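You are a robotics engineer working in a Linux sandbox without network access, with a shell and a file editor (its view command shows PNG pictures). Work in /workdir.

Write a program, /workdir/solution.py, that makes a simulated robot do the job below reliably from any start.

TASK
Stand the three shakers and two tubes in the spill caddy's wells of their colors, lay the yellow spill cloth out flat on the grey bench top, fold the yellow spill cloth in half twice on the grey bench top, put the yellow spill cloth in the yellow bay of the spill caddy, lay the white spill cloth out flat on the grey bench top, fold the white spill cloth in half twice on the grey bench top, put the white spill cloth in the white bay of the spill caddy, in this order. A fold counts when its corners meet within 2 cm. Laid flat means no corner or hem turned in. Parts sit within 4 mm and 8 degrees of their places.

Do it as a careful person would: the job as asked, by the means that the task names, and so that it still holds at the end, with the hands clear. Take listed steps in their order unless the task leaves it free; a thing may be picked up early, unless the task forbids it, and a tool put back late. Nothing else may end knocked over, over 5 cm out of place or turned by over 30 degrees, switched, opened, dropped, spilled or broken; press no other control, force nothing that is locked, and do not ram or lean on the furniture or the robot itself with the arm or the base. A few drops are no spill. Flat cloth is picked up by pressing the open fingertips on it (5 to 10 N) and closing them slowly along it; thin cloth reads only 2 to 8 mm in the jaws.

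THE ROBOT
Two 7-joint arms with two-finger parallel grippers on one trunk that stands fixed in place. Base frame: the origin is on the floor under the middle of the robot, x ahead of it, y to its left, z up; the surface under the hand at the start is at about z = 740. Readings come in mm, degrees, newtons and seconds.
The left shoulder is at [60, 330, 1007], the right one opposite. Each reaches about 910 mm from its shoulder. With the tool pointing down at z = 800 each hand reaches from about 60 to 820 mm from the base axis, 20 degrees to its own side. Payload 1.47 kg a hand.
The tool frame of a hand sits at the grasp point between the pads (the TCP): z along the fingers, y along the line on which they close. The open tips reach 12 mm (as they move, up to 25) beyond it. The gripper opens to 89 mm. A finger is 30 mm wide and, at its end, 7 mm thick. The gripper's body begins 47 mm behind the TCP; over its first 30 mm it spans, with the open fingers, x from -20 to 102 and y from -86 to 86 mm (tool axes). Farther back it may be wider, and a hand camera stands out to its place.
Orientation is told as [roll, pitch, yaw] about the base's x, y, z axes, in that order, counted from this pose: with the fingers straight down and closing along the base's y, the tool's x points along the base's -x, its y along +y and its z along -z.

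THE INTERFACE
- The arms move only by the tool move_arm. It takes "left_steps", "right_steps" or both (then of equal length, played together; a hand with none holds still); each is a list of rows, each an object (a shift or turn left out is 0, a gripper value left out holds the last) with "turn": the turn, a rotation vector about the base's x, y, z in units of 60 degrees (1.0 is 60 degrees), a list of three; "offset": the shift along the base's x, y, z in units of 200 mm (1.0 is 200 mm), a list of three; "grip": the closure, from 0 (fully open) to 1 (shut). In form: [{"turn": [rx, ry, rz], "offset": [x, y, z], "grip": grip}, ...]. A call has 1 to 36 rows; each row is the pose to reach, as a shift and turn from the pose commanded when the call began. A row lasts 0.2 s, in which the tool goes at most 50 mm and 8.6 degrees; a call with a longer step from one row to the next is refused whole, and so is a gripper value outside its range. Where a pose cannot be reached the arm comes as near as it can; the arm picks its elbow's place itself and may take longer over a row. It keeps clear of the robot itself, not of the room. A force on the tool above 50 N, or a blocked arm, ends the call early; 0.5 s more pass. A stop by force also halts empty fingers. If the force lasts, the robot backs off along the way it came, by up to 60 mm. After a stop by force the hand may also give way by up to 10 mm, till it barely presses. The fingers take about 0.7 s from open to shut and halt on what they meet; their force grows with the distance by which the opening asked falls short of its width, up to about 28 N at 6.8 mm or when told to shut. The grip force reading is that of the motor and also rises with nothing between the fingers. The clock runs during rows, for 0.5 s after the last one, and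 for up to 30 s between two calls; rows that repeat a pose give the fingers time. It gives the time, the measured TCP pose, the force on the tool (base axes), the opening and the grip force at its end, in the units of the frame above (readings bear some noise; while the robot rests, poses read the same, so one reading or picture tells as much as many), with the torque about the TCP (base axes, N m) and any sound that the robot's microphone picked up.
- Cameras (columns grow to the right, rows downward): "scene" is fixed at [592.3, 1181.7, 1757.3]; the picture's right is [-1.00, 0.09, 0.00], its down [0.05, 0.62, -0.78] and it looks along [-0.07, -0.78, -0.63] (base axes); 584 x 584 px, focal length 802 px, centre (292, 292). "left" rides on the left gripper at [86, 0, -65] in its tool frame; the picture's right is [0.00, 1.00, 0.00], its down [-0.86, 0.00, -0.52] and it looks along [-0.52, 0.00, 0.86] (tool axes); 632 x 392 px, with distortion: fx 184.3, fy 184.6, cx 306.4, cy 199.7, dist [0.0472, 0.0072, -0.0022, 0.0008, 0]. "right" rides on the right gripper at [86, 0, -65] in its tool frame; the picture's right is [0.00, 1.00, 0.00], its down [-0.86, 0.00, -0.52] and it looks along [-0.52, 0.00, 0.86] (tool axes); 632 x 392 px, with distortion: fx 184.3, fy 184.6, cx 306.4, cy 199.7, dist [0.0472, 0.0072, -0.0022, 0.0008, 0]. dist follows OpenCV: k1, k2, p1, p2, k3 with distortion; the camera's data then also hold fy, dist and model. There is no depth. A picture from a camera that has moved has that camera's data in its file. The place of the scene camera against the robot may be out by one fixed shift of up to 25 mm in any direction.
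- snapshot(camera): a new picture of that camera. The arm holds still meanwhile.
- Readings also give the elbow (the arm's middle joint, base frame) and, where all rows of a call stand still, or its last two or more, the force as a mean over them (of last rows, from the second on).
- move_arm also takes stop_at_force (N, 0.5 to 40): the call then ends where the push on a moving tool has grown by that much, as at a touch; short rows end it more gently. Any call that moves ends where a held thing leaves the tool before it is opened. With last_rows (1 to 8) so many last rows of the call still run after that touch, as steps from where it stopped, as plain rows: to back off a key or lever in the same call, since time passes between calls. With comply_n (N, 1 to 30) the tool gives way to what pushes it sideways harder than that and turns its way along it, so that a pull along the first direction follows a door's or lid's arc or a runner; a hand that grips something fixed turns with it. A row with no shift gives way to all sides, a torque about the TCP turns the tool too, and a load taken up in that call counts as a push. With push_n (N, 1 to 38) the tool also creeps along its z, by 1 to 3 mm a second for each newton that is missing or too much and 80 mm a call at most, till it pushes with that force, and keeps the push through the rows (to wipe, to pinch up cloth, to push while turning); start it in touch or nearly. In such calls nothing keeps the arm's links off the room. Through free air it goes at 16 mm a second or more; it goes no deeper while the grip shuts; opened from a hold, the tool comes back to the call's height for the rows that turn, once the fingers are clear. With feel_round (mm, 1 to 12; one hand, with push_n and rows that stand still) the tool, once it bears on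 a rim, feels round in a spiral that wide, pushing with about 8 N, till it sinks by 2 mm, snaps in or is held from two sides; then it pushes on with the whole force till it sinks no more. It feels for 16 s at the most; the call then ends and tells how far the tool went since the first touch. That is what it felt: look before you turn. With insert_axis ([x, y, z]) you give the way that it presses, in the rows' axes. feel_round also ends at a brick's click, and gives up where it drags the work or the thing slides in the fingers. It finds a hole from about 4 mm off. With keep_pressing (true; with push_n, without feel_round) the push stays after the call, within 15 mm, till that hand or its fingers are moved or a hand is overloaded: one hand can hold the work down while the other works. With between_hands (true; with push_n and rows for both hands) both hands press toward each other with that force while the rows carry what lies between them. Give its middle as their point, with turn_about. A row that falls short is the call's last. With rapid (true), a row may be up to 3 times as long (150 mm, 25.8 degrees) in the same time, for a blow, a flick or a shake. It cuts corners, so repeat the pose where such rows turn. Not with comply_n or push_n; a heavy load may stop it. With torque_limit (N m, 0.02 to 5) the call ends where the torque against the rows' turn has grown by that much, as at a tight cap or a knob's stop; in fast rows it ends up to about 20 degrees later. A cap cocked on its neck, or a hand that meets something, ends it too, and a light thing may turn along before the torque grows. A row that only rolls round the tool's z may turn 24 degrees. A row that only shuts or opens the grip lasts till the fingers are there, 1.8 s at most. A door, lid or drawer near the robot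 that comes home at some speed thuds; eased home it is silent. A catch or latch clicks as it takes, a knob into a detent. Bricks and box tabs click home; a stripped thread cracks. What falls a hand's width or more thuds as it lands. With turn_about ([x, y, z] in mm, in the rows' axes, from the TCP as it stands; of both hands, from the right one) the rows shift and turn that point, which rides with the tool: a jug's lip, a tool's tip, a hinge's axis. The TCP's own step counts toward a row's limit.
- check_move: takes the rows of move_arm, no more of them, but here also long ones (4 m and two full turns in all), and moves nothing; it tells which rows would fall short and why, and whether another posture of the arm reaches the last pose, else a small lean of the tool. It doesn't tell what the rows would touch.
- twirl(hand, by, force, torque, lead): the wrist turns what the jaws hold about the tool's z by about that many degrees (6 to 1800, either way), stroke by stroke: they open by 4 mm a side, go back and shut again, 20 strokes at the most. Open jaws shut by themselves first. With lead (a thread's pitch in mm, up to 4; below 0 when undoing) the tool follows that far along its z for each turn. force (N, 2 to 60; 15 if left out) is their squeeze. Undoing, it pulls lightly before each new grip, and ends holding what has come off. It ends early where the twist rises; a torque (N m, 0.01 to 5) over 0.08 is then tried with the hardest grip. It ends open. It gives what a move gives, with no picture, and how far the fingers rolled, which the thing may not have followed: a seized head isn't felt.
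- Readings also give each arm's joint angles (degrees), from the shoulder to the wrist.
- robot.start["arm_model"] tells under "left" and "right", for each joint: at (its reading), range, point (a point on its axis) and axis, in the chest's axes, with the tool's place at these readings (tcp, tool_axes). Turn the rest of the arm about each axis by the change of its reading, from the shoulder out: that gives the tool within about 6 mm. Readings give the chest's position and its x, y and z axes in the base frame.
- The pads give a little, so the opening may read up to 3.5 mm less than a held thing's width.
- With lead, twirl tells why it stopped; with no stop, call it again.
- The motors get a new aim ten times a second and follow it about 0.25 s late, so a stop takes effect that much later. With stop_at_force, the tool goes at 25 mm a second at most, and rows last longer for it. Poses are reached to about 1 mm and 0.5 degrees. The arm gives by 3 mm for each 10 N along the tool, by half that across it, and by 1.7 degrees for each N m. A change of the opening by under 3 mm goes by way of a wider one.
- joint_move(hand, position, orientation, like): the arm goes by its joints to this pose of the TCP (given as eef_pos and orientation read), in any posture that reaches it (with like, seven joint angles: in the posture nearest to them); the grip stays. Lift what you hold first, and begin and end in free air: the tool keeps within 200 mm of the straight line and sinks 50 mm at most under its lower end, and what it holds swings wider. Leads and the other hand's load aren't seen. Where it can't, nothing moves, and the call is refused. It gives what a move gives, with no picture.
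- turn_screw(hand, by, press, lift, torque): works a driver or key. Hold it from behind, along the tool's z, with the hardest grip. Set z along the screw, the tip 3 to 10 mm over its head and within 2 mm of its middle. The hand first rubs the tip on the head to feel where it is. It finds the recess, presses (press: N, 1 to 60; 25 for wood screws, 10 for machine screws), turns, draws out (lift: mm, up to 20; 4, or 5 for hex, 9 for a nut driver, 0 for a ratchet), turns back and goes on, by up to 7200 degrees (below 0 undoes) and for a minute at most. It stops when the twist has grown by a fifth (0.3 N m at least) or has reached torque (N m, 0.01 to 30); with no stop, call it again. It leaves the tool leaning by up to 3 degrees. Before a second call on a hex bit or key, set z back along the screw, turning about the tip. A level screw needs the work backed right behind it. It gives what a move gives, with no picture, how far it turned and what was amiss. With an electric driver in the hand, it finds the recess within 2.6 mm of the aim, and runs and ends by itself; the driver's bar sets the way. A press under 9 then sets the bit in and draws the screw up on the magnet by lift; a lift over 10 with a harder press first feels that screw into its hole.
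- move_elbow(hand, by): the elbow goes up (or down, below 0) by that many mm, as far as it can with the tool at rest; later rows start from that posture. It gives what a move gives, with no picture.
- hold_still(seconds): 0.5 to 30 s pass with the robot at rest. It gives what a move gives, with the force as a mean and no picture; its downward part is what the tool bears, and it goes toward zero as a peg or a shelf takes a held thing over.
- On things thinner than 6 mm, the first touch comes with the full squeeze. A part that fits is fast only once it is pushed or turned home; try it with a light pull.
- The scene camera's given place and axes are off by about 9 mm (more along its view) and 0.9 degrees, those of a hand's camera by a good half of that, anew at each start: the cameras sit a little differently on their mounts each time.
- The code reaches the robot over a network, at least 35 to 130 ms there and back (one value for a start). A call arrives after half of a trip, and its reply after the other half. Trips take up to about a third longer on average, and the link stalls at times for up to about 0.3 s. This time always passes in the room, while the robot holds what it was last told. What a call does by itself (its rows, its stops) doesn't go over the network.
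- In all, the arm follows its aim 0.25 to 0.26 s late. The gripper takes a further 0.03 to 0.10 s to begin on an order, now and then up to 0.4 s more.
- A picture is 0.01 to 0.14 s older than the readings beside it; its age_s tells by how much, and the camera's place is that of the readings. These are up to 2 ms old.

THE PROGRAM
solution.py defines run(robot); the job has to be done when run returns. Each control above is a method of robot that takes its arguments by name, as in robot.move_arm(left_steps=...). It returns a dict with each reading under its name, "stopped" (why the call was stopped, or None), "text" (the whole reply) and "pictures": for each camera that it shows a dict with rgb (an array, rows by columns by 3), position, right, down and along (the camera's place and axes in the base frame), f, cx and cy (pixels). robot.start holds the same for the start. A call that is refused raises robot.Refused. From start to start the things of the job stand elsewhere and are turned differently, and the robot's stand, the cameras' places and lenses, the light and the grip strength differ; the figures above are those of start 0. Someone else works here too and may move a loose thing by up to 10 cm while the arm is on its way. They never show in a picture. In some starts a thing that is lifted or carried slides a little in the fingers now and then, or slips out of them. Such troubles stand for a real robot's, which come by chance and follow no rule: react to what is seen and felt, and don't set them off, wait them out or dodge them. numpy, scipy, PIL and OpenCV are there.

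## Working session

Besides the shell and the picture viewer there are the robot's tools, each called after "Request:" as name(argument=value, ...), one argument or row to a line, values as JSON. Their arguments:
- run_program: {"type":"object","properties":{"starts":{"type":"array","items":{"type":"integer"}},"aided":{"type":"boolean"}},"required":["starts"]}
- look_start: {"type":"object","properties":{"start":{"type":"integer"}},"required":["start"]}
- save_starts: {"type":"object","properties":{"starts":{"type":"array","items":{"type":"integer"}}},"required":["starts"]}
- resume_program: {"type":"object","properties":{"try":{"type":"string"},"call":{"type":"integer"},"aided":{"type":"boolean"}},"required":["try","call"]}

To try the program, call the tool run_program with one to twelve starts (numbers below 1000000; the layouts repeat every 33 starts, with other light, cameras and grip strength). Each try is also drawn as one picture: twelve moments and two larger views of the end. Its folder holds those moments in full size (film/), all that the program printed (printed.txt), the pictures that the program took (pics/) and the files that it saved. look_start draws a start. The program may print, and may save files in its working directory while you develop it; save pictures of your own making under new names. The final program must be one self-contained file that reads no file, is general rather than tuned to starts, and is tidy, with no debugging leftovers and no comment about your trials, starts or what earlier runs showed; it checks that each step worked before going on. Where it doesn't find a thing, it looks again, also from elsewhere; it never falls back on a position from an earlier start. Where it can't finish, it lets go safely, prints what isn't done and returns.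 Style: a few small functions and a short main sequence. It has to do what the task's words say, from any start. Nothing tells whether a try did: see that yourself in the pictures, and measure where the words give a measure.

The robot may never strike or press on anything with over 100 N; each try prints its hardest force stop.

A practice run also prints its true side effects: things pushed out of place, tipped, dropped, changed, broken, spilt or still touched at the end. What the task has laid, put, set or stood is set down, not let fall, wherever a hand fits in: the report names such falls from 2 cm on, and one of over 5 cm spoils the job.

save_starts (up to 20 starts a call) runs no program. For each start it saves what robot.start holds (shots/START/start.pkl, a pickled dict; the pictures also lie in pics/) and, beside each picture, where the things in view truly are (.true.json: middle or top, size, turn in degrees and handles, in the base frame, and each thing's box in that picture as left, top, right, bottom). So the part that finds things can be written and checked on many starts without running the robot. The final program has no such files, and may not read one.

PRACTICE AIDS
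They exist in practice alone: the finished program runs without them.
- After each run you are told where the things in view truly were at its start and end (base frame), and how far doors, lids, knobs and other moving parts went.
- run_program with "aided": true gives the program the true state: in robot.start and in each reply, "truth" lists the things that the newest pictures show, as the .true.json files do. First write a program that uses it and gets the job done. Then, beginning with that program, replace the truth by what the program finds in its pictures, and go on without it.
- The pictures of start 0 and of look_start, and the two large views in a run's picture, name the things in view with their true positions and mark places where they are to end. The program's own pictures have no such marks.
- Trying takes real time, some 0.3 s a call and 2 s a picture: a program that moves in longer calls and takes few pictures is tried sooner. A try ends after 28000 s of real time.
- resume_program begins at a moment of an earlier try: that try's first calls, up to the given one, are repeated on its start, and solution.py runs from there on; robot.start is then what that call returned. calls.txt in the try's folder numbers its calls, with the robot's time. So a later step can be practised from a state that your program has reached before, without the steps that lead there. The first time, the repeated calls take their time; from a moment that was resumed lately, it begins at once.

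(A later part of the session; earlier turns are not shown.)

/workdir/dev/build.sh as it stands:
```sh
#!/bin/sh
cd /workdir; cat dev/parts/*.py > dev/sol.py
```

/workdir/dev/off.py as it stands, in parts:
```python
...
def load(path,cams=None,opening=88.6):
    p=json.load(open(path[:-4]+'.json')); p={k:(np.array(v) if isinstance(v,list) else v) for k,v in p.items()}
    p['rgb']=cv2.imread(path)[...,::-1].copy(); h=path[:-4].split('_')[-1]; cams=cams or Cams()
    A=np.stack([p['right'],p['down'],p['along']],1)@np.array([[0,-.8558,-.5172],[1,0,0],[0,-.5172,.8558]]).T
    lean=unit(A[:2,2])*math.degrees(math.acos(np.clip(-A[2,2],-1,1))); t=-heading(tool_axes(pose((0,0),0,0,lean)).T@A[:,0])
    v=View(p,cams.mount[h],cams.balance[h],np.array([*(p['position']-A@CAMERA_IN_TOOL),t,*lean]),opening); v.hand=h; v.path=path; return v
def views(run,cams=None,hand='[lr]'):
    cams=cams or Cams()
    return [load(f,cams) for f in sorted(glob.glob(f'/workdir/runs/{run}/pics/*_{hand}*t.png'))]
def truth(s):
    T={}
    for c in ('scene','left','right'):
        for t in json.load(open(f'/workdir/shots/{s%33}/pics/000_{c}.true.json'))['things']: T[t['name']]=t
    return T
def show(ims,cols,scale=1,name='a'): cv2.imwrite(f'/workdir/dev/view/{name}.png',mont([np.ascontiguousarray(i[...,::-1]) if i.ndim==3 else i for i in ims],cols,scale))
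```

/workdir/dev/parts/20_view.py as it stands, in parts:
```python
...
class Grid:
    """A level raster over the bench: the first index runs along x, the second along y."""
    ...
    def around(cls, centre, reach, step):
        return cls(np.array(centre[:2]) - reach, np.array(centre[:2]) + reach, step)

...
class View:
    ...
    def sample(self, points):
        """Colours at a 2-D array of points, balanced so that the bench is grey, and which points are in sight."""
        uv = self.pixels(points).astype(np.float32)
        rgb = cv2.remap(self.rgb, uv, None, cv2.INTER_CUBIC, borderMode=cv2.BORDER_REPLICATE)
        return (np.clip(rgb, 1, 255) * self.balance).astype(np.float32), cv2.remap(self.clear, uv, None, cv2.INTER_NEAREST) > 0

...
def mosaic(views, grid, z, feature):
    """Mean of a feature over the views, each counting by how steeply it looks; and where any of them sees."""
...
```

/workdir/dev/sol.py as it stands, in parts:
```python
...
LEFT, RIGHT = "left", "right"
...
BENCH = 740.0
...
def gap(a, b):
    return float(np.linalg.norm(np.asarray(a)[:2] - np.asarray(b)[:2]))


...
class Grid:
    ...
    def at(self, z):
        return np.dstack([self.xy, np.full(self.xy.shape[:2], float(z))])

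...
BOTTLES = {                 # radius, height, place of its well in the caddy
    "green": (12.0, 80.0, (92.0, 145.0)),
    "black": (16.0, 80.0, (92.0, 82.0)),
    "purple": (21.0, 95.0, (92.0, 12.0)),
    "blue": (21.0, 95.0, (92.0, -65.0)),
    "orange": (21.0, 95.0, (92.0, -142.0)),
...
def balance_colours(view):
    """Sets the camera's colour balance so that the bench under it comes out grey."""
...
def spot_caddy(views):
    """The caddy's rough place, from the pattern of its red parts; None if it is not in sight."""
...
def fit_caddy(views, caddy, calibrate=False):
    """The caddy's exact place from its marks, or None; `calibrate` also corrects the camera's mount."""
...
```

```bash
cd /workdir; cat dev/parts/20_view.py dev/parts/30_find.py
```

```text
# ---------------------------------------------------------------- pictures

CAMERA_IN_TOOL = np.array([86.0, 0.0, -65.0])


class Grid:
    """A level raster over the bench: the first index runs along x, the second along y."""

    def __init__(self, low, high, step):
        self.low, self.step = np.array(low[:2], float), step
        counts = np.round((np.array(high[:2]) - self.low) / step).astype(int) + 1
        self.xy = self.low + step * np.stack(np.indices(counts), -1)

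    @classmethod
    def around(cls, centre, reach, step):
        return cls(np.array(centre[:2]) - reach, np.array(centre[:2]) + reach, step)

    def at(self, z):
        return np.dstack([self.xy, np.full(self.xy.shape[:2], float(z))])

    def place(self, index):
        return self.low + self.step * np.asarray(index, float)

    def peak(self, score):
        """Place and height of the highest point of a score map, finer than the raster."""
        index = np.array(np.unravel_index(np.argmax(score), score.shape))
        fine = index.astype(float)
        for axis, d in enumerate(np.eye(2, dtype=int)):
            if 0 < index[axis] < score.shape[axis] - 1:
                a, b, c = (score[tuple(index + k * d)] for k in (-1, 0, 1))
                fine[axis] += 0.5 * (a - c) / min(a - 2 * b + c, -1e-9)
        return self.place(fine), float(score.max())


BENCH_GRID = Grid((150, -950), (1100, 750), 4.0)


def box_corners(x, y, z):
    return np.array(list(itertools.product(x, y, z)), float)


class View:
    """One picture of a hand camera; `mount` and `balance` are that camera's corrections."""

    def __init__(self, picture, mount, balance, hand_pose, opening):
        self.picture, self.mount, self.balance = picture, mount, balance
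        self.rgb = np.asarray(picture["rgb"], np.float32)
        self.clear = np.zeros(self.rgb.shape[:2], np.uint8)
        self.clear[2:-2, 2:-2] = 1
        half, parts = opening / 2, [box_corners((-40, 46), (-75, 75), (-62, -42))]
        for side in (-1, 1):
            parts.append(box_corners((-21, 21), (side * (half - 7), side * (half + 19)), (-25, 22 if half > 40 else 31)))
            parts.append(box_corners((-24, 24), (side * (half - 7), side * (half + 44)), (-60, -14)))
        for part in parts:
            outline = self.pixels(hand_pose[:3] + part @ tool_axes(hand_pose).T, np.zeros(6))
            cv2.fillConvexPoly(self.clear, cv2.convexHull(outline.astype(np.int32)), 0)

    def frame(self, mount=None):
        mount = self.mount if mount is None else mount
        axes = np.stack([self.picture[k] for k in ("right", "down", "along")], 1)
        return self.picture["position"] + axes @ mount[:3], axes @ Rotation.from_rotvec(mount[3:], degrees=True).as_matrix()

    @property
    def place(self):
        return self.frame()[0]

    def pixels(self, points, mount=None):
        place, axes = self.frame(mount)
        local = (points - place) @ axes
        depth = np.maximum(local[..., 2], 1e-3)
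        x, y = np.clip(local[..., 0] / depth, -2.5, 2.5), np.clip(local[..., 1] / depth, -2.5, 2.5)
        k1, k2, p1, p2, k3 = self.picture.get("dist", np.zeros(5))
        r2 = x * x + y * y
        radial = 1 + r2 * (k1 + r2 * (k2 + r2 * k3))
        u = x * radial + 2 * p1 * x * y + p2 * (r2 + 2 * x * x)
        v = y * radial + p1 * (r2 + 2 * y * y) + 2 * p2 * x * y
        f = self.picture["f"]
        return np.stack([f * u + self.picture["cx"], self.picture.get("fy", f) * v + self.picture["cy"]], -1)

    def sample(self, points):
        """Colours at a 2-D array of points, balanced so that the bench is grey, and which points are in sight."""
        uv = self.pixels(points).astype(np.float32)
        rgb = cv2.remap(self.rgb, uv, None, cv2.INTER_CUBIC, borderMode=cv2.BORDER_REPLICATE)
        return (np.clip(rgb, 1, 255) * self.balance).astype(np.float32), cv2.remap(self.clear, uv, None, cv2.INTER_NEAREST) > 0

    def steepness(self, points):
        """Cosine of the angle between the line of sight and straight down."""
        rays = self.place - points
        return rays[..., 2] / np.linalg.norm(rays, axis=-1)


def hue_and_saturation(rgb):
    hsv = cv2.cvtColor(rgb, cv2.COLOR_RGB2HSV)
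    return hsv[..., 0], hsv[..., 1]


HUES = {"red": (3, 13, 0.38), "orange": (27, 11, 0.45), "yellow": (50, 13, 0.33),
        "green": (125, 35, 0.28), "blue": (220, 20, 0.30), "purple": (280, 28, 0.26)}


def coloured(rgb, colour):
    hue, saturation = hue_and_saturation(rgb)
    if colour == "black":
        return (rgb.max(-1) < 0.62 * np.median(rgb.max(-1))) & (saturation < 0.3)
    middle, spread, least = HUES[colour]
    return (abs(wrap(hue - middle)) < spread) & (saturation > least) & (rgb.max(-1) > 25)


def warmth(rgb):
    """Log ratio of red to blue: zero on the bench, whatever the shade, and above it on white cloth."""
    return np.log(rgb[..., 0] / rgb[..., 2])


def mosaic(views, grid, z, feature):
    """Mean of a feature over the views, each counting by how steeply it looks; and where any of them sees."""
    points = grid.at(z)
    total, weights = 0.0, 0.0
    for view in views:
        rgb, seen = view.sample(points)
        weight = seen * np.maximum(view.steepness(points) - 0.35, 0) ** 4
        total, weights = total + weight * feature(rgb), weights + weight
    return (total / np.maximum(weights, 1e-12)).astype(np.float32), weights > 0


def biggest_blob(mask):
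    labels, count = ndimage.label(mask)
    return labels == 1 + np.argmax(np.bincount(labels.ravel(), minlength=2)[1:]) if count else mask


def edge_match(view, centre, feature, shape, search):
    """Slides an outline over the level of `centre`, to where the feature steps up most on entering it.

    shape(offsets) gives the signed distance from the outline and which parts of it count.
    Returns the place and the height of the step, which is zero if the outline is out of sight.
    """
    size, step = 36.0, 0.75
    distance, used = shape(Grid.around((0, 0), size, step).xy)
    kernel = (-distance * np.exp(-distance ** 2 / 4.5) * used).astype(np.float32)
    grid = Grid.around(centre, size + step * round(search / step), step)
    rgb, seen = view.sample(grid.at(centre[2]))
    total = abs(kernel).sum()
    score = cv2.matchTemplate(feature(rgb).astype(np.float32), kernel * 2 / total, cv2.TM_CCORR)
    hidden = cv2.matchTemplate((~seen).astype(np.float32), abs(kernel) / total, cv2.TM_CCORR)
    inner = Grid(grid.low + size, grid.xy[-1, -1] - size, step)
    place, strength = inner.peak(score * (hidden < 0.02))
    inside = abs(place - centre[:2]).max() < step * (round(search / step) - 0.6)
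    return np.array([*place, centre[2]]), strength * inside


def camera_over(xy, height, turn, lean):
    """The hand pose that puts its camera at that height above xy."""
    p = pose((0, 0), 0, turn, lean * towards(turn))
    p[:3] = np.array([xy[0], xy[1], height]) - tool_axes(p) @ CAMERA_IN_TOOL
    return p


# ---------------------------------------------------------------- finding the bench, the caddy and the bottles

RIM, FLOOR = BENCH + 32.0, BENCH + 4.0
CADDY_HALF = np.array([124.0, 182.0])
LABEL_HALF = 60.0
BAYS = {"yellow": (-30.0, -90.0), "white": (-30.0, 90.0)}
BOTTLES = {                 # radius, height, place of its well in the caddy
    "green": (12.0, 80.0, (92.0, 145.0)),
    "black": (16.0, 80.0, (92.0, 82.0)),
    "purple": (21.0, 95.0, (92.0, 12.0)),
    "blue": (21.0, 95.0, (92.0, -65.0)),
    "orange": (21.0, 95.0, (92.0, -142.0)),
}
RING_WIDTH = 8.0            # a well's coloured ring ends this far outside its bottle


def balance_colours(view):
    """Sets the camera's colour balance so that the bench under it comes out grey."""
    rgb, seen = view.sample(Grid.around(view.place, 200, 4.0).at(BENCH))
    logs = np.log(rgb[seen & (hue_and_saturation(rgb)[1] < 0.3)])
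    tints = logs - logs.mean(axis=1, keepdims=True)
    cool = tints[:, 0] - tints[:, 2]
    view.balance *= np.exp(-np.median(tints[cool < np.percentile(cool, 25) + 0.03], axis=0))


def looks_like_bench(rgb):
    smooth = cv2.GaussianBlur(rgb, (0, 0), 1.0)
    grey = (abs(warmth(smooth)) < 0.045) & (hue_and_saturation(smooth)[1] < 0.06)
    return grey & (smooth[..., 1] > 0.55 * np.median(smooth[grey][:, 1])) if grey.any() else grey


def find_bench(views):
    """The lowest and the highest corner of the grey bench top."""
    grey, seen = mosaic(views, BENCH_GRID, BENCH, looks_like_bench)
    top = biggest_blob(ndimage.binary_opening((grey > 0.5) & seen, iterations=3))
    spans = [np.flatnonzero(top.sum(axis=1 - axis) > 25) for axis in (0, 1)]
    if not all(map(len, spans)):
        raise Trouble("the bench top is not in sight")
    return BENCH_GRID.place([s[0] for s in spans]), BENCH_GRID.place([s[-1] for s in spans])


def on_caddy(caddy, local, z):
    """A point given in the caddy's own axes; a caddy is [x, y, turn]."""
    u = towards(caddy[2])
    return np.array([*(caddy[:2] + local[0] * u + local[1] * perp(u)), z])


def in_caddy_axes(caddy, xy):
    u = towards(caddy[2])
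    return (xy - caddy[:2]) @ np.stack([u, perp(u)], 1)


def beyond_caddy(caddy, xy):
    """Distance of points from the caddy's outline, below zero inside."""
    over = abs(in_caddy_axes(caddy, xy)) - CADDY_HALF
    return np.linalg.norm(np.maximum(over, 0), axis=-1) + np.minimum(over.max(axis=-1), 0)


def spot_caddy(views):
    """The caddy's rough place, from the pattern of its red parts; None if it is not in sight."""
    red, seen = mosaic(views, BENCH_GRID, RIM - 12, lambda rgb: coloured(rgb, "red"))
    signed, offsets = (2 * red - 1) * seen, Grid.around((0, 0), 240, BENCH_GRID.step).xy
    found = []
    for turn in range(0, 360, 3):
        caddy = np.array([0.0, 0.0, turn])
        outside = beyond_caddy(caddy, offsets)
        pattern = np.where(outside < 0, 1.0, -1.0 * (outside < 24))
        for bay in BAYS.values():
            pattern[abs(in_caddy_axes(caddy, offsets) - bay).max(-1) < LABEL_HALF] = -1
        score = cv2.filter2D(signed, -1, (pattern / abs(pattern).sum()).astype(np.float32), borderType=cv2.BORDER_CONSTANT)
        place, fit = BENCH_GRID.peak(score)
        found.append((fit, *place, turn))
    return np.array(max(found)[1:]) if max(found)[0] > 0.35 else None


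def caddy_marks(view, caddy, search):
    """Well rings and label corners in the picture, each as (point in the caddy's axes, pixel)."""
    def not_red(rgb):
        return (rgb[..., 1:].max(-1) - 0.45 * rgb[..., 0]) / np.median(rgb[..., 0])

    def ring(radius):
        return lambda xy: (np.linalg.norm(xy, axis=-1) - radius, 1.0)

    def corner(signs):
        def shape(xy):
            out = in_caddy_axes(np.array([0, 0, caddy[2]]), xy) * signs
            return out.max(-1), out.min(-1) > -28
        return shape

    marks = [((*well, RIM), ring(radius + RING_WIDTH), 0.07) for radius, _, well in BOTTLES.values()]
    marks += [((*(bay + LABEL_HALF * signs), FLOOR), corner(signs), 0.25)
              for bay in BAYS.values() for signs in np.array(list(itertools.product((-1, 1), repeat=2)))]
    found = []
    for local, shape, least in marks:
        point = on_caddy(caddy, local, local[2])
        if view.steepness(point) > 0.62:
            point, strength = edge_match(view, point, not_red, shape, search)
            if strength > least:
                found.append((local, view.pixels(point)))
    return found


def fit_caddy(views, caddy, calibrate=False):
    """The caddy's exact place from its marks, or None; `calibrate` also corrects the camera's mount."""
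    mount = views[0].mount
    for search in (15, 6):
        marks = [(view, *mark) for view in views for mark in caddy_marks(view, caddy, search)]
        if len(marks) < (12 if calibrate else 3):
            return None

        def misfit(x):
            errors = [view.pixels(on_caddy(x, local, local[2]), x[3:] if calibrate else None) - pixel for view, local, pixel in marks]
            return np.r_[np.ravel(errors), 0.25 * x[3:] / [4, 4, 4, 0.5, 0.5, 0.5] if calibrate else []]

        x = np.r_[caddy, mount] if calibrate else caddy
        for scale in (3.0, 0.4):
            x = optimize.least_squares(misfit, x, loss="cauchy", f_scale=scale).x
        caddy = x[:3]
        if calibrate:
            mount[:] = x[3:]
    agreeing = np.linalg.norm(misfit(x)[:2 * len(marks)].reshape(-1, 2), axis=1) < 1.3
    fit_caddy.debug = (len(marks), agreeing.sum(), np.median(abs(misfit(x))), marks)  #DEV
    return caddy if agreeing.sum() >= max(3, 0.55 * len(marks)) else None


def spot_cap(views, colour, top, grid, allowed=True):
    """Where a cap of that colour fills its disc at that height and ends on its far side; None if nowhere."""
    radius, points = BOTTLES[colour][0], grid.at(top)
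    offsets = np.linalg.norm(Grid.around((0, 0), grid.step * round((radius + 4) / grid.step), grid.step).xy, axis=-1)
    disc = (offsets < radius - 1.5).astype(np.float32)
    total, weights = 0.0, 0.0
    for view in views:
        rgb, seen = view.sample(points)
        mask = (coloured(rgb, colour) & seen).astype(np.float32)
        away = np.radians(np.degrees(np.arctan2(*(grid.xy - view.place[:2]).transpose(2, 0, 1)[::-1])))
        index, beyond = np.indices(mask.shape, np.float32), 0.0
        for turn in np.radians([-100, -50, 0, 50, 100]):
            shifted = index + (radius + 6) / grid.step * np.stack([np.cos(away + turn), np.sin(away + turn)])
            beyond = beyond + ndimage.map_coordinates(mask, shifted, order=1) / 5
        weight = ndimage.binary_erosion(seen, disc) * np.maximum(view.steepness(points) - 0.4, 0) ** 2
        total, weights = total + weight * (cv2.filter2D(mask, -1, disc / disc.sum()) - 0.7 * beyond), weights + weight
    place, fit = grid.peak(ndimage.gaussian_filter(total / (weights + 0.004) * allowed, 0.7))
    spot_cap.debug = fit  #DEV
    return place if fit > 0.6 else None


def measure_cap(view, colour, top, near):
    """The exact middle of a cap within reach of `near`, or None."""
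    rough = spot_cap([view], colour, top, Grid.around(near, 150, 2.0))
    if rough is None:
        return None
    radius, away = BOTTLES[colour][0], rough - view.place[:2]
    own = np.median(view.sample(Grid.around(rough, radius / 2, 1.0).at(top))[0], axis=(0, 1))

    def likeness(rgb):
        apart = np.linalg.norm(rgb - own, axis=-1)
        return -np.minimum(apart / np.percentile(apart, 70), 1.0)

    def far_rim(xy):
        r = np.linalg.norm(xy, axis=-1)
        return r - radius, (xy @ unit(away) > -0.25 * r) | (np.linalg.norm(away) < radius)

    point, strength = edge_match(view, np.array([*rough, top]), likeness, far_rim, 7)
    return point[:2] if strength > 0.2 else rough
```

```bash
cd /workdir; cat dev/off.py dev/t1.py dev/dbg.py dev/mont.py; cat solution.py
```

```text
import sys,glob,json,cv2,pickle,os; sys.path.insert(0,'/workdir/dev')
from sol import *
from mont import mont
class Cams:
    def __init__(s): s.mount={h:np.zeros(6) for h in HANDS}; s.balance={h:np.ones(3) for h in HANDS}
def load(path,cams=None,opening=88.6):
    p=json.load(open(path[:-4]+'.json')); p={k:(np.array(v) if isinstance(v,list) else v) for k,v in p.items()}
    p['rgb']=cv2.imread(path)[...,::-1].copy(); h=path[:-4].split('_')[-1]; cams=cams or Cams()
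    A=np.stack([p['right'],p['down'],p['along']],1)@np.array([[0,-.8558,-.5172],[1,0,0],[0,-.5172,.8558]]).T
    lean=unit(A[:2,2])*math.degrees(math.acos(np.clip(-A[2,2],-1,1))); t=-heading(tool_axes(pose((0,0),0,0,lean)).T@A[:,0])
    v=View(p,cams.mount[h],cams.balance[h],np.array([*(p['position']-A@CAMERA_IN_TOOL),t,*lean]),opening); v.hand=h; v.path=path; return v
def views(run,cams=None,hand='[lr]'):
    cams=cams or Cams()
    return [load(f,cams) for f in sorted(glob.glob(f'/workdir/runs/{run}/pics/*_{hand}*t.png'))]
def truth(s):
    T={}
    for c in ('scene','left','right'):
        for t in json.load(open(f'/workdir/shots/{s%33}/pics/000_{c}.true.json'))['things']: T[t['name']]=t
    return T
def show(ims,cols,scale=1,name='a'): cv2.imwrite(f'/workdir/dev/view/{name}.png',mont([np.ascontiguousarray(i[...,::-1]) if i.ndim==3 else i for i in ims],cols,scale))
from off import *
import time
np.set_printoptions(precision=2,suppress=True,linewidth=200)
res={}
for s in (8,9,17,19,27,29):
    t0=time.time()
    T=truth(s); V=views(f'010_start{s}'); Rv=[v for v in V if v.hand==RIGHT]
    balance_colours(V[2]); balance_colours(V[3])
    lo,hi=find_bench(V[:6]); b=np.array(T['grey bench top']['top'][:2])
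    c=spot_caddy(V[:6]); c2=fit_caddy(Rv[1:7],c,True); tc=np.r_[T['spill caddy']['centre'][:2],T['spill caddy']['yaw']%360]
    print(s,'bench',lo-b+[395,596],hi-b-[395,596],'caddy',c-tc,None if c2 is None else c2-tc,fit_caddy.debug[:3],'mount',Rv[0].mount)
    for v,l,px in fit_caddy.debug[3]:
        J=np.stack([v.pixels(on_caddy(c2,np.array(l[:2])+d,l[2]))-v.pixels(on_caddy(c2,l,l[2])) for d in np.eye(2)],1)
        res.setdefault(l,[]).append(np.linalg.solve(J,px-v.pixels(on_caddy(c2,l,l[2]))))
    ok=(BENCH_GRID.xy>lo).all(-1)&(BENCH_GRID.xy<hi).all(-1); o=[]
    for col in BOTTLES:
        t=np.array([x for n,x in T.items() if n.startswith(col) and 'bay' not in n][0]['centre'][:2]); top=BENCH+BOTTLES[col][1]
        p=spot_cap(V[:6],col,top,BENCH_GRID,ok); f=spot_cap.debug
        v=min(Rv[7:],key=lambda v:gap(v.place,t)); q=measure_cap(v,col,top,t)
        o.append(f"{col} {None if p is None else np.round(p-t)} {f:.2f} {None if q is None else np.round(q-t,1)} d{gap(v.place,t):.0f} {spot_cap.debug:.2f}")
    print('    ',' | '.join(o),round(time.time()-t0,1))
for l,r in res.items(): print(np.array(l),len(r),np.median(r,0),np.median(abs(r-np.median(r,0)),0))
"""wraps the robot for logging; redirects prints to log.txt"""
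import sys,os,time,json,traceback,numpy as np
class Spy:
    def __init__(s,robot):
        s.r=robot; s.Refused=robot.Refused; s.start=robot.start; s.n=0; s.t=0; s.t0=time.time(); s.truth={}; s.quiet=False
        s.keep(robot.start)
        s.out=sys.stdout; sys.stdout=open('log.txt','w',buffering=1)
    def keep(s,r):
        for t in r.get('truth',[]): s.truth[t['name']]=t
    def __getattr__(s,name):
        def call(**kw):
            r=getattr(s.r,name)(**kw); s.n+=1; s.keep(r); s.t=r.get('t',s.t)
            if name=='snapshot': print(f'   #{s.n} snap',kw['camera']); return r
            hs=[h for h in ('left','right') if h+'_steps' in kw or kw.get('hand')==h]
            o={k:v for k,v in kw.items() if not k.endswith('_steps')}
            if 't' in r:
                print(f"   #{s.n} t={r['t']} rt={time.time()-s.t0:.0f}",name if name!='move_arm' else '',o or '',*[f"{h[0].upper()}{len(kw.get(h+'_steps',[]))} {r[h+'_eef_pos']} {r[h+'_orientation']} F{r[h+'_contact_force']} w{r[h+'_opening']} g{r[h+'_grip_force']} J{[round(j) for j in r[h+'_joint angles']]} E{[round(j) for j in r[h+'_elbow']]}" for h in hs])
            for l in r['text'].split('\n'):
                if not l.startswith(('t:','left_','right_','chest','left joints','right joints')): print('   TEXT',l[:260])
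            return r
        return call
def start_no(): return int(os.getcwd().split('start')[-1])
import sys, numpy as np, cv2
def mont(ims, cols, scale=1.0):
    ims=[cv2.resize(i,None,fx=scale,fy=scale,interpolation=cv2.INTER_AREA if scale<1 else cv2.INTER_CUBIC) if scale!=1 else i for i in ims]
    h=max(i.shape[0] for i in ims); w=max(i.shape[1] for i in ims)
    rows=(len(ims)+cols-1)//cols
    out=np.zeros((rows*h,cols*w,3),np.uint8)
    for k,i in enumerate(ims):
        if i.ndim==2: i=cv2.cvtColor(i,cv2.COLOR_GRAY2BGR)
        out[k//cols*h:k//cols*h+i.shape[0],k%cols*w:k%cols*w+i.shape[1]]=i
    return out
if __name__=='__main__':
    out,cols,scale=sys.argv[1],int(sys.argv[2]),float(sys.argv[3])
    ims=[]
    for f in sys.argv[4:]:
        i=cv2.imread(f); cv2.putText(i,f[-28:],(4,16),0,0.5,(0,0,255),1); ims.append(i)
    cv2.imwrite(out,mont(ims,cols,scale))
import sys; sys.path.insert(0,'/workdir/dev')
from sol import *
from dbg import *
def best(hand,xy,h,turns,leans=(20,30,40,50)):
    for back in (0,30,60,100,150):
        for l in leans:
            for t in turns:
                b=bearing(hand,xy); p=camera_over(hand,xy,h,b+t,l,-back*towards(b))
                if slack(hand,p)>10: return p
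def run(robot):
    s=Spy(robot); g=Rig(s); T=s.truth
    g.move({LEFT:pose((480,260),1080,0,(18,0)),RIGHT:pose((480,-260),1080,0,(18,0))},settle=1)
    g.look(LEFT); g.look(RIGHT)
    g.move({LEFT:pose((380,420),1050,0,(10,0)),RIGHT:pose((500,-30),1060,10,(25,5))},settle=1)
    g.look(LEFT); g.look(RIGHT)
    c=np.array(T['spill caddy']['centre'][:2]); u=towards(T['spill caddy']['yaw'])
    w=c+u*60
    for t,l,h in ((0,20,1020),(100,0,1000),(-100,0,1000),(0,20,960)):
        p=best(RIGHT,w,h,(t,t*.7,t*.4),(l,l+10,l+20,l+30))
        if p is not None: g.move({RIGHT:p},settle=1); g.look(RIGHT)
    g.move({RIGHT:at_height(g.pose[RIGHT],TRAVEL)})
    for n,t in T.items():
        if 'shaker' in n or 'tube' in n:
            p=best(RIGHT,t['centre'],1010,(0,))
            if p is not None: g.move({RIGHT:p},settle=1); g.look(RIGHT)
```

```bash
cd /workdir; cat dev/cl0.py; cat dev/rig0.py | head -150; cat shots/0/pics/000_scene.true.json | python3 -c "
import json,sys
d=json.load(sys.stdin)
print(d.keys())
for t in d['things']: print(json.dumps(t)[:420])"
```

```text
from rig0 import *
L,R='left','right'
def unit(v): return v/np.linalg.norm(v)
def perp(v): return np.array([-v[1],v[0]])
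def ang(v): return math.degrees(math.atan2(v[1],v[0]))
def look(g,name,cx,cy,half=230,h=L):
    park={R:pose(380,-260,1020,-200)} if h==L else {L:pose(380,420,1020,200)}
    g.go(grip=0,**{h:pose(cx-50,cy,1020,180 if h==L else -180,15,0)},**park,hold=1)
    p=g.snap(h); o=ortho(p,cx,cy,half,744,1,False)
    hsv=cv2.cvtColor(o,cv2.COLOR_BGR2HSV)
    m=((hsv[...,0]>18)&(hsv[...,0]<38)&(hsv[...,1]>85)&(hsv[...,2]>50)).astype('u1')
    m=cv2.morphologyEx(m,cv2.MORPH_CLOSE,np.ones((3,3)))
    c=max(cv2.findContours(m,cv2.RETR_EXTERNAL,cv2.CHAIN_APPROX_NONE)[0],key=cv2.contourArea)[:,0].astype(float)
    P=np.stack([cx+half-.5-c[:,1],cy+half-.5-c[:,0]],1)
    if cv2.contourArea(P.astype('f4'),True)<0: P=P[::-1]
    s=np.r_[0,np.cumsum(np.linalg.norm(np.diff(np.r_[P,P[:1]],axis=0),axis=1))]; t=np.arange(0,s[-1],1.)
    P=np.stack([np.interp(t,s,np.r_[P[:,k],P[0,k]]) for k in (0,1)],1)
    area=cv2.contourArea(P.astype('f4')); cs=corners(P)
    o=ortho(p,cx,cy,half,744,1,True)
    for c in cs:
        q=(int(cy+half-c['p'][1]),int(cx+half-c['p'][0])); cv2.circle(o,q,3,(255,0,0),1); cv2.putText(o,f"{c['a']:.0f}/{c['r']:.0f}",(q[0]+4,q[1]),0,.4,(255,0,0),1)
    cv2.putText(o,f'{name} {area**.5:.0f}',(5,2*half-8),0,.6,(0,0,255),1)
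    cv2.imwrite(f'o_{g.n:03d}_{name}.png',o)
    print(f"[{g.n} t={g.last['t']} rt={time.time()-g.t0:.0f}]",name,'side',round(area**.5),[(*np.round(c['p']).astype(int).tolist(),round(c['a']),round(c['r'])) for c in cs])
    return P,area,cs
def corners(P,k=22):
    a=np.roll(P,k,0)-P; b=np.roll(P,-k,0)-P
    A=np.degrees(np.arctan2(b[:,0]*a[:,1]-b[:,1]*a[:,0],(a*b).sum(1)))%360
    out=[]; n=len(P)
    for i in range(n):
        w=A[np.arange(i-k,i+k+1)%n]
        if A[i]<135 and np.argmin(w)==k:
            ls=[]
            for sg in (-1,1):
                Q=P[(i+sg*np.arange(8,40))%n]; m=Q.mean(0); d=np.linalg.svd(Q-m)[2][0]; d*=np.sign(d@(m-P[i])); ls.append((m,d))
            t=np.linalg.lstsq(np.c_[ls[0][1],-ls[1][1]],ls[1][0]-ls[0][0],rcond=None)[0]; x=ls[0][0]+t[0]*ls[0][1]
            r=np.linalg.norm(P-x,axis=1).min()
            out.append(dict(p=x if r<6 else P[i],a=math.degrees(math.acos(ls[0][1]@ls[1][1])),r=r,d0=ls[0][1],d1=ls[1][1],i=i))
    return out
def yaw_for(h,p,camdir):
    b=ang(p-[60,330 if h==L else -330]); y=ang(camdir)+180
    if h==L:
        y=(y-b)%360
        return b+(y if 15<y<345 else (y+180)%360)
    y=(b-y)%360
    return b-(y if 15<y<345 else (y+180)%360)
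def grab(g,goals,w=50,force=7):
    g.go(grip=grip_of(w),**{h:pose(p[0],p[1],880,*p[2:]) for h,p in goals.items()})
    pinch(g,goals,w=w,force=force,n=2,z0=790)
def drop(g,hs,w=50):
    g.fingers(hs,[grip_of(w)])
    g.go(step=20,**{h:g.pose[h]+[0,0,90,0,0,0] for h in hs})
def spread(g,c0,c1,cy=170):
    e=unit(c1['p']-c0['p']); n=perp(e)   # ccw: inside is left
    def spot(c,ed,d):
        other=c['d0'] if d=='d1' else c['d1']; ed=c[d]; nn=perp(ed); nn*=np.sign(nn@other)
        return c['p']+ed*18+nn*28,-ed
    a,b=spot(c0,e,'d1'),spot(c1,-e,'d0')
    if a[0][1]<b[0][1]: a,b=b,a
    ya,yb=yaw_for(L,*a),yaw_for(R,*b)
    grab(g,{L:(*a[0],ya),R:(*b[0],yb)})
    d=np.linalg.norm(a[0]-b[0])
    fy=lambda y,cam,s:y+((s*90-ang(cam))+180)%360-180
    ya2,yb2=fy(ya,a[1],1),fy(yb,b[1],-1)
    g.go(left=[pose(*a[0],880,ya),pose(600,cy+d/2,1060,ya2)],right=[pose(*b[0],880,yb),pose(600,cy-d/2,1060,yb2)],step=30,hold=2)
    for k in range(12):
        f=(g.last['right_contact_force'][1]-g.last['left_contact_force'][1])/2
        if f>1.2: break
        d+=8; g.go(left=pose(600,cy+d/2,1060,ya2),right=pose(600,cy-d/2,1060,yb2),hold=2)
    print('taut at',round(d),f,g.last['left_opening'],g.last['right_opening']); d-=10
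    way=[(630,1000),(570,900),(400,790),(345,770)]
    g.go(left=[pose(x,cy+d/2,z,ya2) for x,z in way],right=[pose(x,cy-d/2,z,yb2) for x,z in way],step=25)
    drop(g,[L,R])
def hang(g,c,cy=170):
    b=unit(c['d0']+c['d1']); p=c['p']+b*36; y=yaw_for(L,p,b)
    grab(g,{L:(*p,y)},w=46)
    g.go(left=[pose(*p,950,y),pose(600,cy,1140,180)],step=35,hold=2); g.say('hang',L)
    g.go(left=[pose(620,cy,1080,180),pose(320,cy,800,180),pose(290,cy,770,180)],step=28)
    drop(g,[L])
def flatten(g,P,area,cs,S=262):
    for it in range(6):
        if len(cs)==4 and area>0.94*S*S and all(abs(c['a']-90)<15 for c in cs): return P,area,cs
        q=lambda c:abs(c['a']-85)/20+c['r']/4
        prs=[(q(a)+q(b)+abs(np.linalg.norm(a['p']-b['p'])-S)/15,k) for k,(a,b) in enumerate(zip(cs,cs[1:]+cs[:1])) if 190<np.linalg.norm(a['p']-b['p'])<290 and max(a['p'][0],b['p'][0])<700 and min(a['p'][1],b['p'][1])<200]
        if prs:
            k=min(prs)[1]; spread(g,cs[k],cs[(k+1)%len(cs)])
        else: hang(g,min([c for c in cs if c['p'][0]<740],key=q))
        P,area,cs=look(g,f'it{it}',450,170)
    return None
def quad(P):
    (x,y),(w,h),a=cv2.minAreaRect(P.astype('f4')); u=np.array([math.cos(math.radians(a)),math.sin(math.radians(a))])
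    if abs(u[0])<abs(u[1]): u=perp(u); w,h=h,w
    u*=np.sign(u[0]); print('rect',round(x),round(y),round(w,1),round(h,1),round(ang(u),1))
    return np.array([x,y]),u,perp(u),w,h
def close(g,name,c,h=L):
    for k,y in enumerate((100,260)):
        g.go(grip=0,**{h:pose(*c,870,y,0,0)},hold=1); g.snap(h,name)
import time, math, json
import numpy as np, cv2
from scipy.spatial.transform import Rotation as Rot
R0=np.diag([-1.,1.,-1.])
HANDS=('left','right')
def rot_of(p):
    return Rot.from_rotvec(np.radians([p[5],-p[4],0])).as_matrix()@Rot.from_euler('z',p[3],degrees=True).as_matrix()@R0
def pose(x,y,z,yaw,lx=0,ly=0): return np.array([x,y,z,yaw,lx,ly],float)
def grip_of(w): return float(np.clip(1-w/88.6,0,1))
class Rig:
    def __init__(s,robot):
        s.robot=robot; s.pose={'left':np.zeros(6),'right':np.zeros(6)}
        s.pose['left'][3]=150; s.pose['right'][3]=-150
        s.n=0; s.t0=time.time(); s.truth={}
        s.note(robot.start)
    def note(s,r):
        for t in r.get('truth',[]): s.truth[t['name']]=t
        if 'left_eef_pos' not in r: return r
        for l in r['text'].split('\n'):
            if not l.startswith(('t:','left_','right_','chest','left joints','right joints','stopped')): print('  TEXT',l[:200])
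        s.last=r
        for h in HANDS:
            R=Rot.from_euler('xyz',r[h+'_orientation'],degrees=True).as_matrix()@R0
            z=R[:,2]; a=math.degrees(math.acos(np.clip(-z[2],-1,1))); l=z[:2]/max(np.hypot(*z[:2]),1e-9)*a
            M=rot_of([0,0,0,0,*l]).T@R
            yaw=math.degrees(math.atan2(-M[1,0],M[0,0]))
            old=s.pose[h][3]
            s.pose[h]=np.array([*r[h+'_eef_pos'],old+(yaw-old+180)%360-180,*l])
        return r
    def rows(s,h,poses,grips):
        p0=s.pose[h]; Ra=rot_of(p0); out=[]
        for p,g in zip(poses,grips):
            r={'offset':[float(v) for v in (p[:3]-p0[:3])/200],'turn':[float(v) for v in Rot.from_matrix(rot_of(p)@Ra.T).as_rotvec(degrees=True)/60]}
            if g is not None: r['grip']=float(g)
            out.append(r)
        return out
    def play(s,paths,grips=None,**kw):
        n=len(next(iter(paths.values()))); grips=grips or {}
        i=0
        while i<n:
            j=min(n,i+36)
            for h,P in paths.items():
                far=[k for k in range(i,j) if abs(P[k][3]-s.pose[h][3])>150]
                if far: j=max(i+1,far[0])
            a={h+'_steps':s.rows(h,P[i:j],grips.get(h,[None]*n)[i:j]) for h,P in paths.items()}
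            r=s.note(s.robot.move_arm(**a,**kw)); s.n+=1
            if r['stopped']: print('  stopped:',r['stopped']); break
            if any(np.linalg.norm(s.pose[h][:3]-P[j-1][:3])>15 for h,P in paths.items()): print('  SHORT',{h:np.round(s.pose[h]-P[j-1]).tolist() for h,P in paths.items()}); break
            i=j
        return r
    def go(s,step=40,turn=7.5,grip=None,hold=0,kw={},**goals):
        goals={h:(np.array(g,float)[None] if np.ndim(g)==1 else np.array(g,float)) for h,g in goals.items()}
        cur={h:s.pose[h].copy() for h in goals}; paths={h:[] for h in goals}
        for k in range(len(next(iter(goals.values())))):
            n=max(1,*[math.ceil(max(np.linalg.norm(g[k][:3]-cur[h][:3])/step,np.linalg.norm(g[k][3:]-cur[h][3:])/turn)) for h,g in goals.items()])
            for h,g in goals.items():
                paths[h]+=[cur[h]+(g[k]-cur[h])*i/n for i in range(1,n+1)]; cur[h]=g[k]
        for h in paths: paths[h]+=[paths[h][-1]]*hold
        n=len(next(iter(paths.values())))
        grips=None if grip is None else {h:[grip]*n for h in paths}
        return s.play(paths,grips,**kw)
    def fingers(s,hands,grips,**kw):
        r=s.note(s.robot.move_arm(**{h+'_steps':[{'grip':float(g)} for g in grips] for h in hands},**kw)); s.n+=1
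        if r['stopped']: print('  stopped:',r['stopped'])
        return r
    def snap(s,c,name=None):
        r=s.note(s.robot.snapshot(camera=c)); s.n+=1
        p=r['pictures'][c]
        if name: cv2.imwrite(f'x_{s.n:03d}_{name}_{c}.png',p['rgb'][...,::-1])
        return p
    def say(s,tag,h):
        r=s.last
        print(f"[{s.n} t={r['t']} rt={time.time()-s.t0:.0f}] {tag} {h}",np.round(s.pose[h],1).tolist(),'F',r[h+'_contact_force'],'open',r[h+'_opening'],'gf',r[h+'_grip_force'])
    def cloth(s,c):
        t=s.truth[c+' spill cloth']; C=np.array(t['corners'])
        print('   ',c,[[int(v) for v in x] for x in t['corners']],'top',t['top_z'],'sides',[int(np.linalg.norm(C[i]-C[(i+1)%4])) for i in range(4)])
        return C

def project(pic,P):
    P=np.asarray(P,float); d=P-pic['position']
    z=d@pic['along']; x=d@pic['right']/z; y=d@pic['down']/z
    if 'dist' in pic:
        k1,k2,p1,p2,k3=pic['dist']; r2=x*x+y*y; k=1+k1*r2+k2*r2*r2+k3*r2**3
        x,y=x*k+2*p1*x*y+p2*(r2+2*x*x),y*k+p1*(r2+2*y*y)+2*p2*x*y
    return np.stack([pic['f']*x+pic['cx'],pic.get('fy',pic['f'])*y+pic['cy']],-1),z
def ortho(pic,cx,cy,half=200,z=743,res=1.0,grid=True):
    n=int(2*half/res); a=(np.arange(n)+.5)*res-half
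    X,Y=np.meshgrid(cx-a,cy-a,indexing='ij')
    uv,zz=project(pic,np.stack([X,Y,np.full_like(X,z)],-1)); uv[zz<=0]=-1
    im=cv2.remap(np.ascontiguousarray(pic['rgb'][...,::-1]),uv[...,0].astype('f4'),uv[...,1].astype('f4'),cv2.INTER_CUBIC)
    if grid:
        for x in range(int((cx-half)//50+1)*50,int(cx+half),50):
            r=int((cx+half-x)/res); cv2.putText(im,str(x),(0,r+4),0,.35,(0,0,255),1)
            for y in range(int((cy-half)//50+1)*50,int(cy+half),50):
                c=int((cy+half-y)/res); cv2.circle(im,(c,r),1,(0,0,255),-1); cv2.putText(im,str(y),(c-10,10),0,.35,(0,0,255),1)
    return im
def loadpic(path):
    p=json.load(open(path[:-4]+'.json')); p={k:(np.array(v) if isinstance(v,list) else v) for k,v in p.items()}
    p['rgb']=cv2.imread(path)[...,::-1].copy(); return p
def pinch(g,goals,w=36,force=7,n=3,z0=790):
    hs=list(goals)
    g.go(grip=grip_of(w),hold=1,**{h:pose(p[0],p[1],z0,*p[2:]) for h,p in goals.items()})
    g.go(step=6,**{h:pose(p[0],p[1],768,*p[2:]) for h,p in goals.items()})
    for h in hs: g.say('down',h)
    g.fingers(hs,[grip_of(w)]*2+np.linspace(grip_of(w),1,n+1).tolist()[1:],push_n=force)
    for h in hs: g.say('pinch',h)
def rig(robot,yl=150,yr=-150):
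    if 'left_eef_pos' not in robot.start: robot.start.update(robot.hold_still(seconds=0.5))
    g=Rig(robot); g.pose['left'][3]=yl; g.pose['right'][3]=yr; g.note(robot.start); return g
def top(g,name,cx,cy,h='left',half=200,z=1000):
    yaw=180 if h=='left' else -180
    g.go(grip=0,**{h:pose(cx-50,cy,z,yaw,25,0)})
    p=g.snap(h); cv2.imwrite(f'o_{g.n:03d}_{name}.png',ortho(p,cx,cy,half,res=half/300)); return p
dict_keys(['time_s', 'things'])
{"name": "spill caddy", "centre": [436.0, -390.0, 756.0], "size": [248.0, 364.0, 32.0], "yaw": 107.0, "tilt": 0, "foot_top_z": [740.0, 772.0], "box": [223, 155, 407, 248]}
{"name": "orange acid neutralizer shaker", "centre": [503.0, -135.0, 787.0], "size": [42.0, 42.0, 95.0], "yaw": -74.0, "tilt": 0, "foot_top_z": [740.0, 835.0], "box": [281, 227, 302, 276]}
{"name": "blue base neutralizer shaker", "centre": [532.0, -62.0, 787.0], "size": [42.0, 42.0, 95.0], "yaw": 178.0, "tilt": 0, "foot_top_z": [740.0, 835.0], "box": [268, 249, 290, 299]}
{"name": "purple absorbent shaker", "centre": [808.0, 47.0, 787.0], "size": [42.0, 42.0, 95.0], "yaw": 160.0, "tilt": 0, "foot_top_z": [740.0, 835.0], "box": [120, 290, 149, 342]}
{"name": "black waste bag tube", "centre": [732.0, 16.0, 780.0], "size": [32.0, 32.0, 80.0], "yaw": -96.0, "tilt": 0, "foot_top_z": [740.0, 820.0], "box": [167, 286, 187, 327]}
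{"name": "green test strip tube", "centre": [744.0, 136.0, 780.0], "size": [24.0, 24.0, 80.0], "yaw": 138.0, "tilt": 0, "foot_top_z": [740.0, 820.0], "box": [158, 330, 176, 370]}
{"name": "yellow spill cloth", "centre": [726.0, 347.0, 759.0], "corners": [[620.0, 342.0, 743.0], [779.0, 224.0, 743.0], [784.0, 343.0, 743.0], [713.0, 452.0, 755.0]], "top_z": 807.0, "box": [137, 394, 240, 506]}
{"name": "grey bench top", "top": [599.0, -98.0, 740.0], "size": [1192.0, 790.0], "yaw": -90.0}
{"name": "yellow bay of the spill caddy", "top": [531.0, -392.0, 744.0], "size": [180.0, 176.0], "yaw": 107.0}
{"name": "white spill cloth", "centre": [512.0, 419.0, 760.0], "corners": [[397.0, 498.0, 743.0], [466.0, 353.0, 756.0], [632.0, 450.0, 743.0], [618.0, 464.0, 744.0]], "top_z": 803.0, "box": [233, 440, 391, 532]}
{"name": "white bay of the spill caddy", "top": [358.0, -444.0, 744.0], "size": [180.0, 176.0], "yaw": 107.0}
```

View /workdir/start0/pics/000_scene.png

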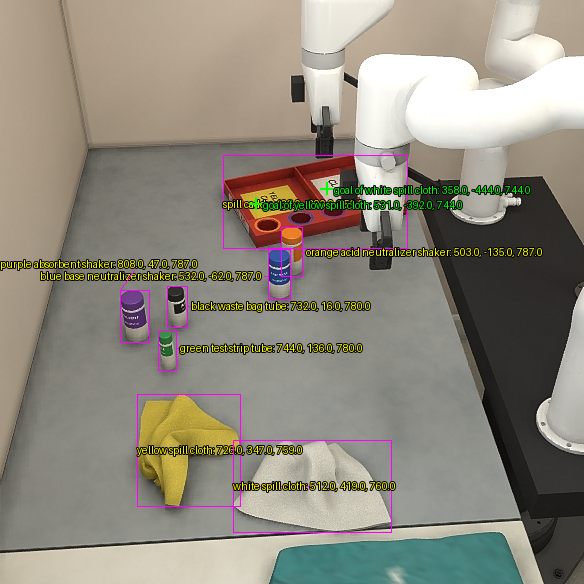

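```bash
cd /workdir/dev; sh build.sh; cat > t2.py <<'E'
from off import *
ims=[]
for s in (8,27,17):
    V=views(f'010_start{s}')
    balance_colours(V[2]); balance_colours(V[3])
    g=Grid((150,-950),(1100,750),4.0)
    rgb=np.dstack([mosaic(V[:6],g,BENCH,lambda r:r[...,k])[0] for k in range(3)])
    grey,seen=mosaic(V[:6],g,BENCH,looks_like_bench)
    ims+=[np.clip(rgb,0,255).astype('u1')[::-1,::-1],(grey*255).astype('u1')[::-1,::-1].copy()]
show(ims,2,1.5)
E
python3 t2.py
```

```text
(no output)
```

View /workdir/dev/view/a.png

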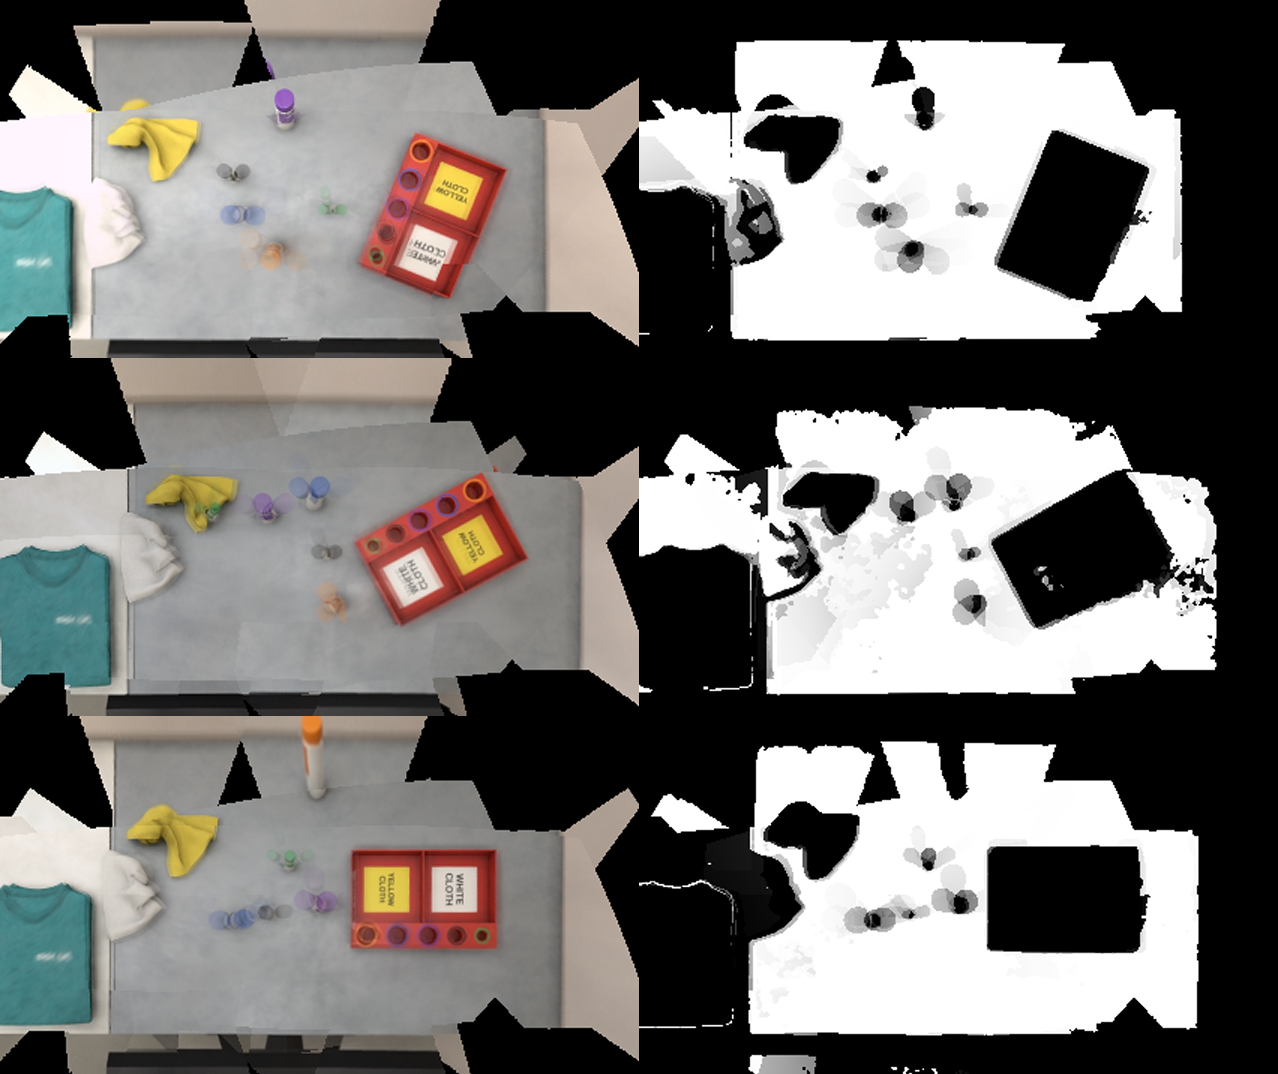

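```bash
cd /workdir/dev; cat > t3.py <<'E'
from off import *
np.set_printoptions(precision=1,suppress=True,linewidth=200)
ims=[]
for s in (8,9,17,27):
    T=truth(s); V=views(f'010_start{s}'); Rv=[v for v in V if v.hand==RIGHT]
    balance_colours(V[2]); balance_colours(V[3])
    c=spot_caddy(V[:6]); c2=fit_caddy(Rv[1:7],c,True)
    print(s,Rv[0].mount)
    for col in BOTTLES:
        t=np.array([x for n,x in T.items() if n.startswith(col) and 'bay' not in n][0]['centre'][:2]); top=BENCH+BOTTLES[col][1]
        v=min(Rv[7:],key=lambda v:gap(v.place,t))
        g=Grid.around(t,40,1/3); im=np.clip(v.sample(g.at(top))[0],0,255).astype('u1')[::-1,::-1].copy()
        cv2.circle(im,(120,120),int(3*BOTTLES[col][0]),(255,255,0),1); cv2.putText(im,str(np.round(v.place-[*t,top]).astype(int).tolist()),(2,14),0,.45,(255,0,0),1)
        ims.append(im)
show(ims,5,1)
E
python3 t3.py
```

```text
8 [-4.7  3.  -2.9  0.4 -0.3 -0.1]
9 [ 1.6 -0.9 -4.7  0.1  0.1 -0.6]
17 [-2.4  1.9 -2.8  0.1  0.1 -0.5]
27 [-3.7  1.9 -6.5 -0.2 -0.2 -0.3]
```

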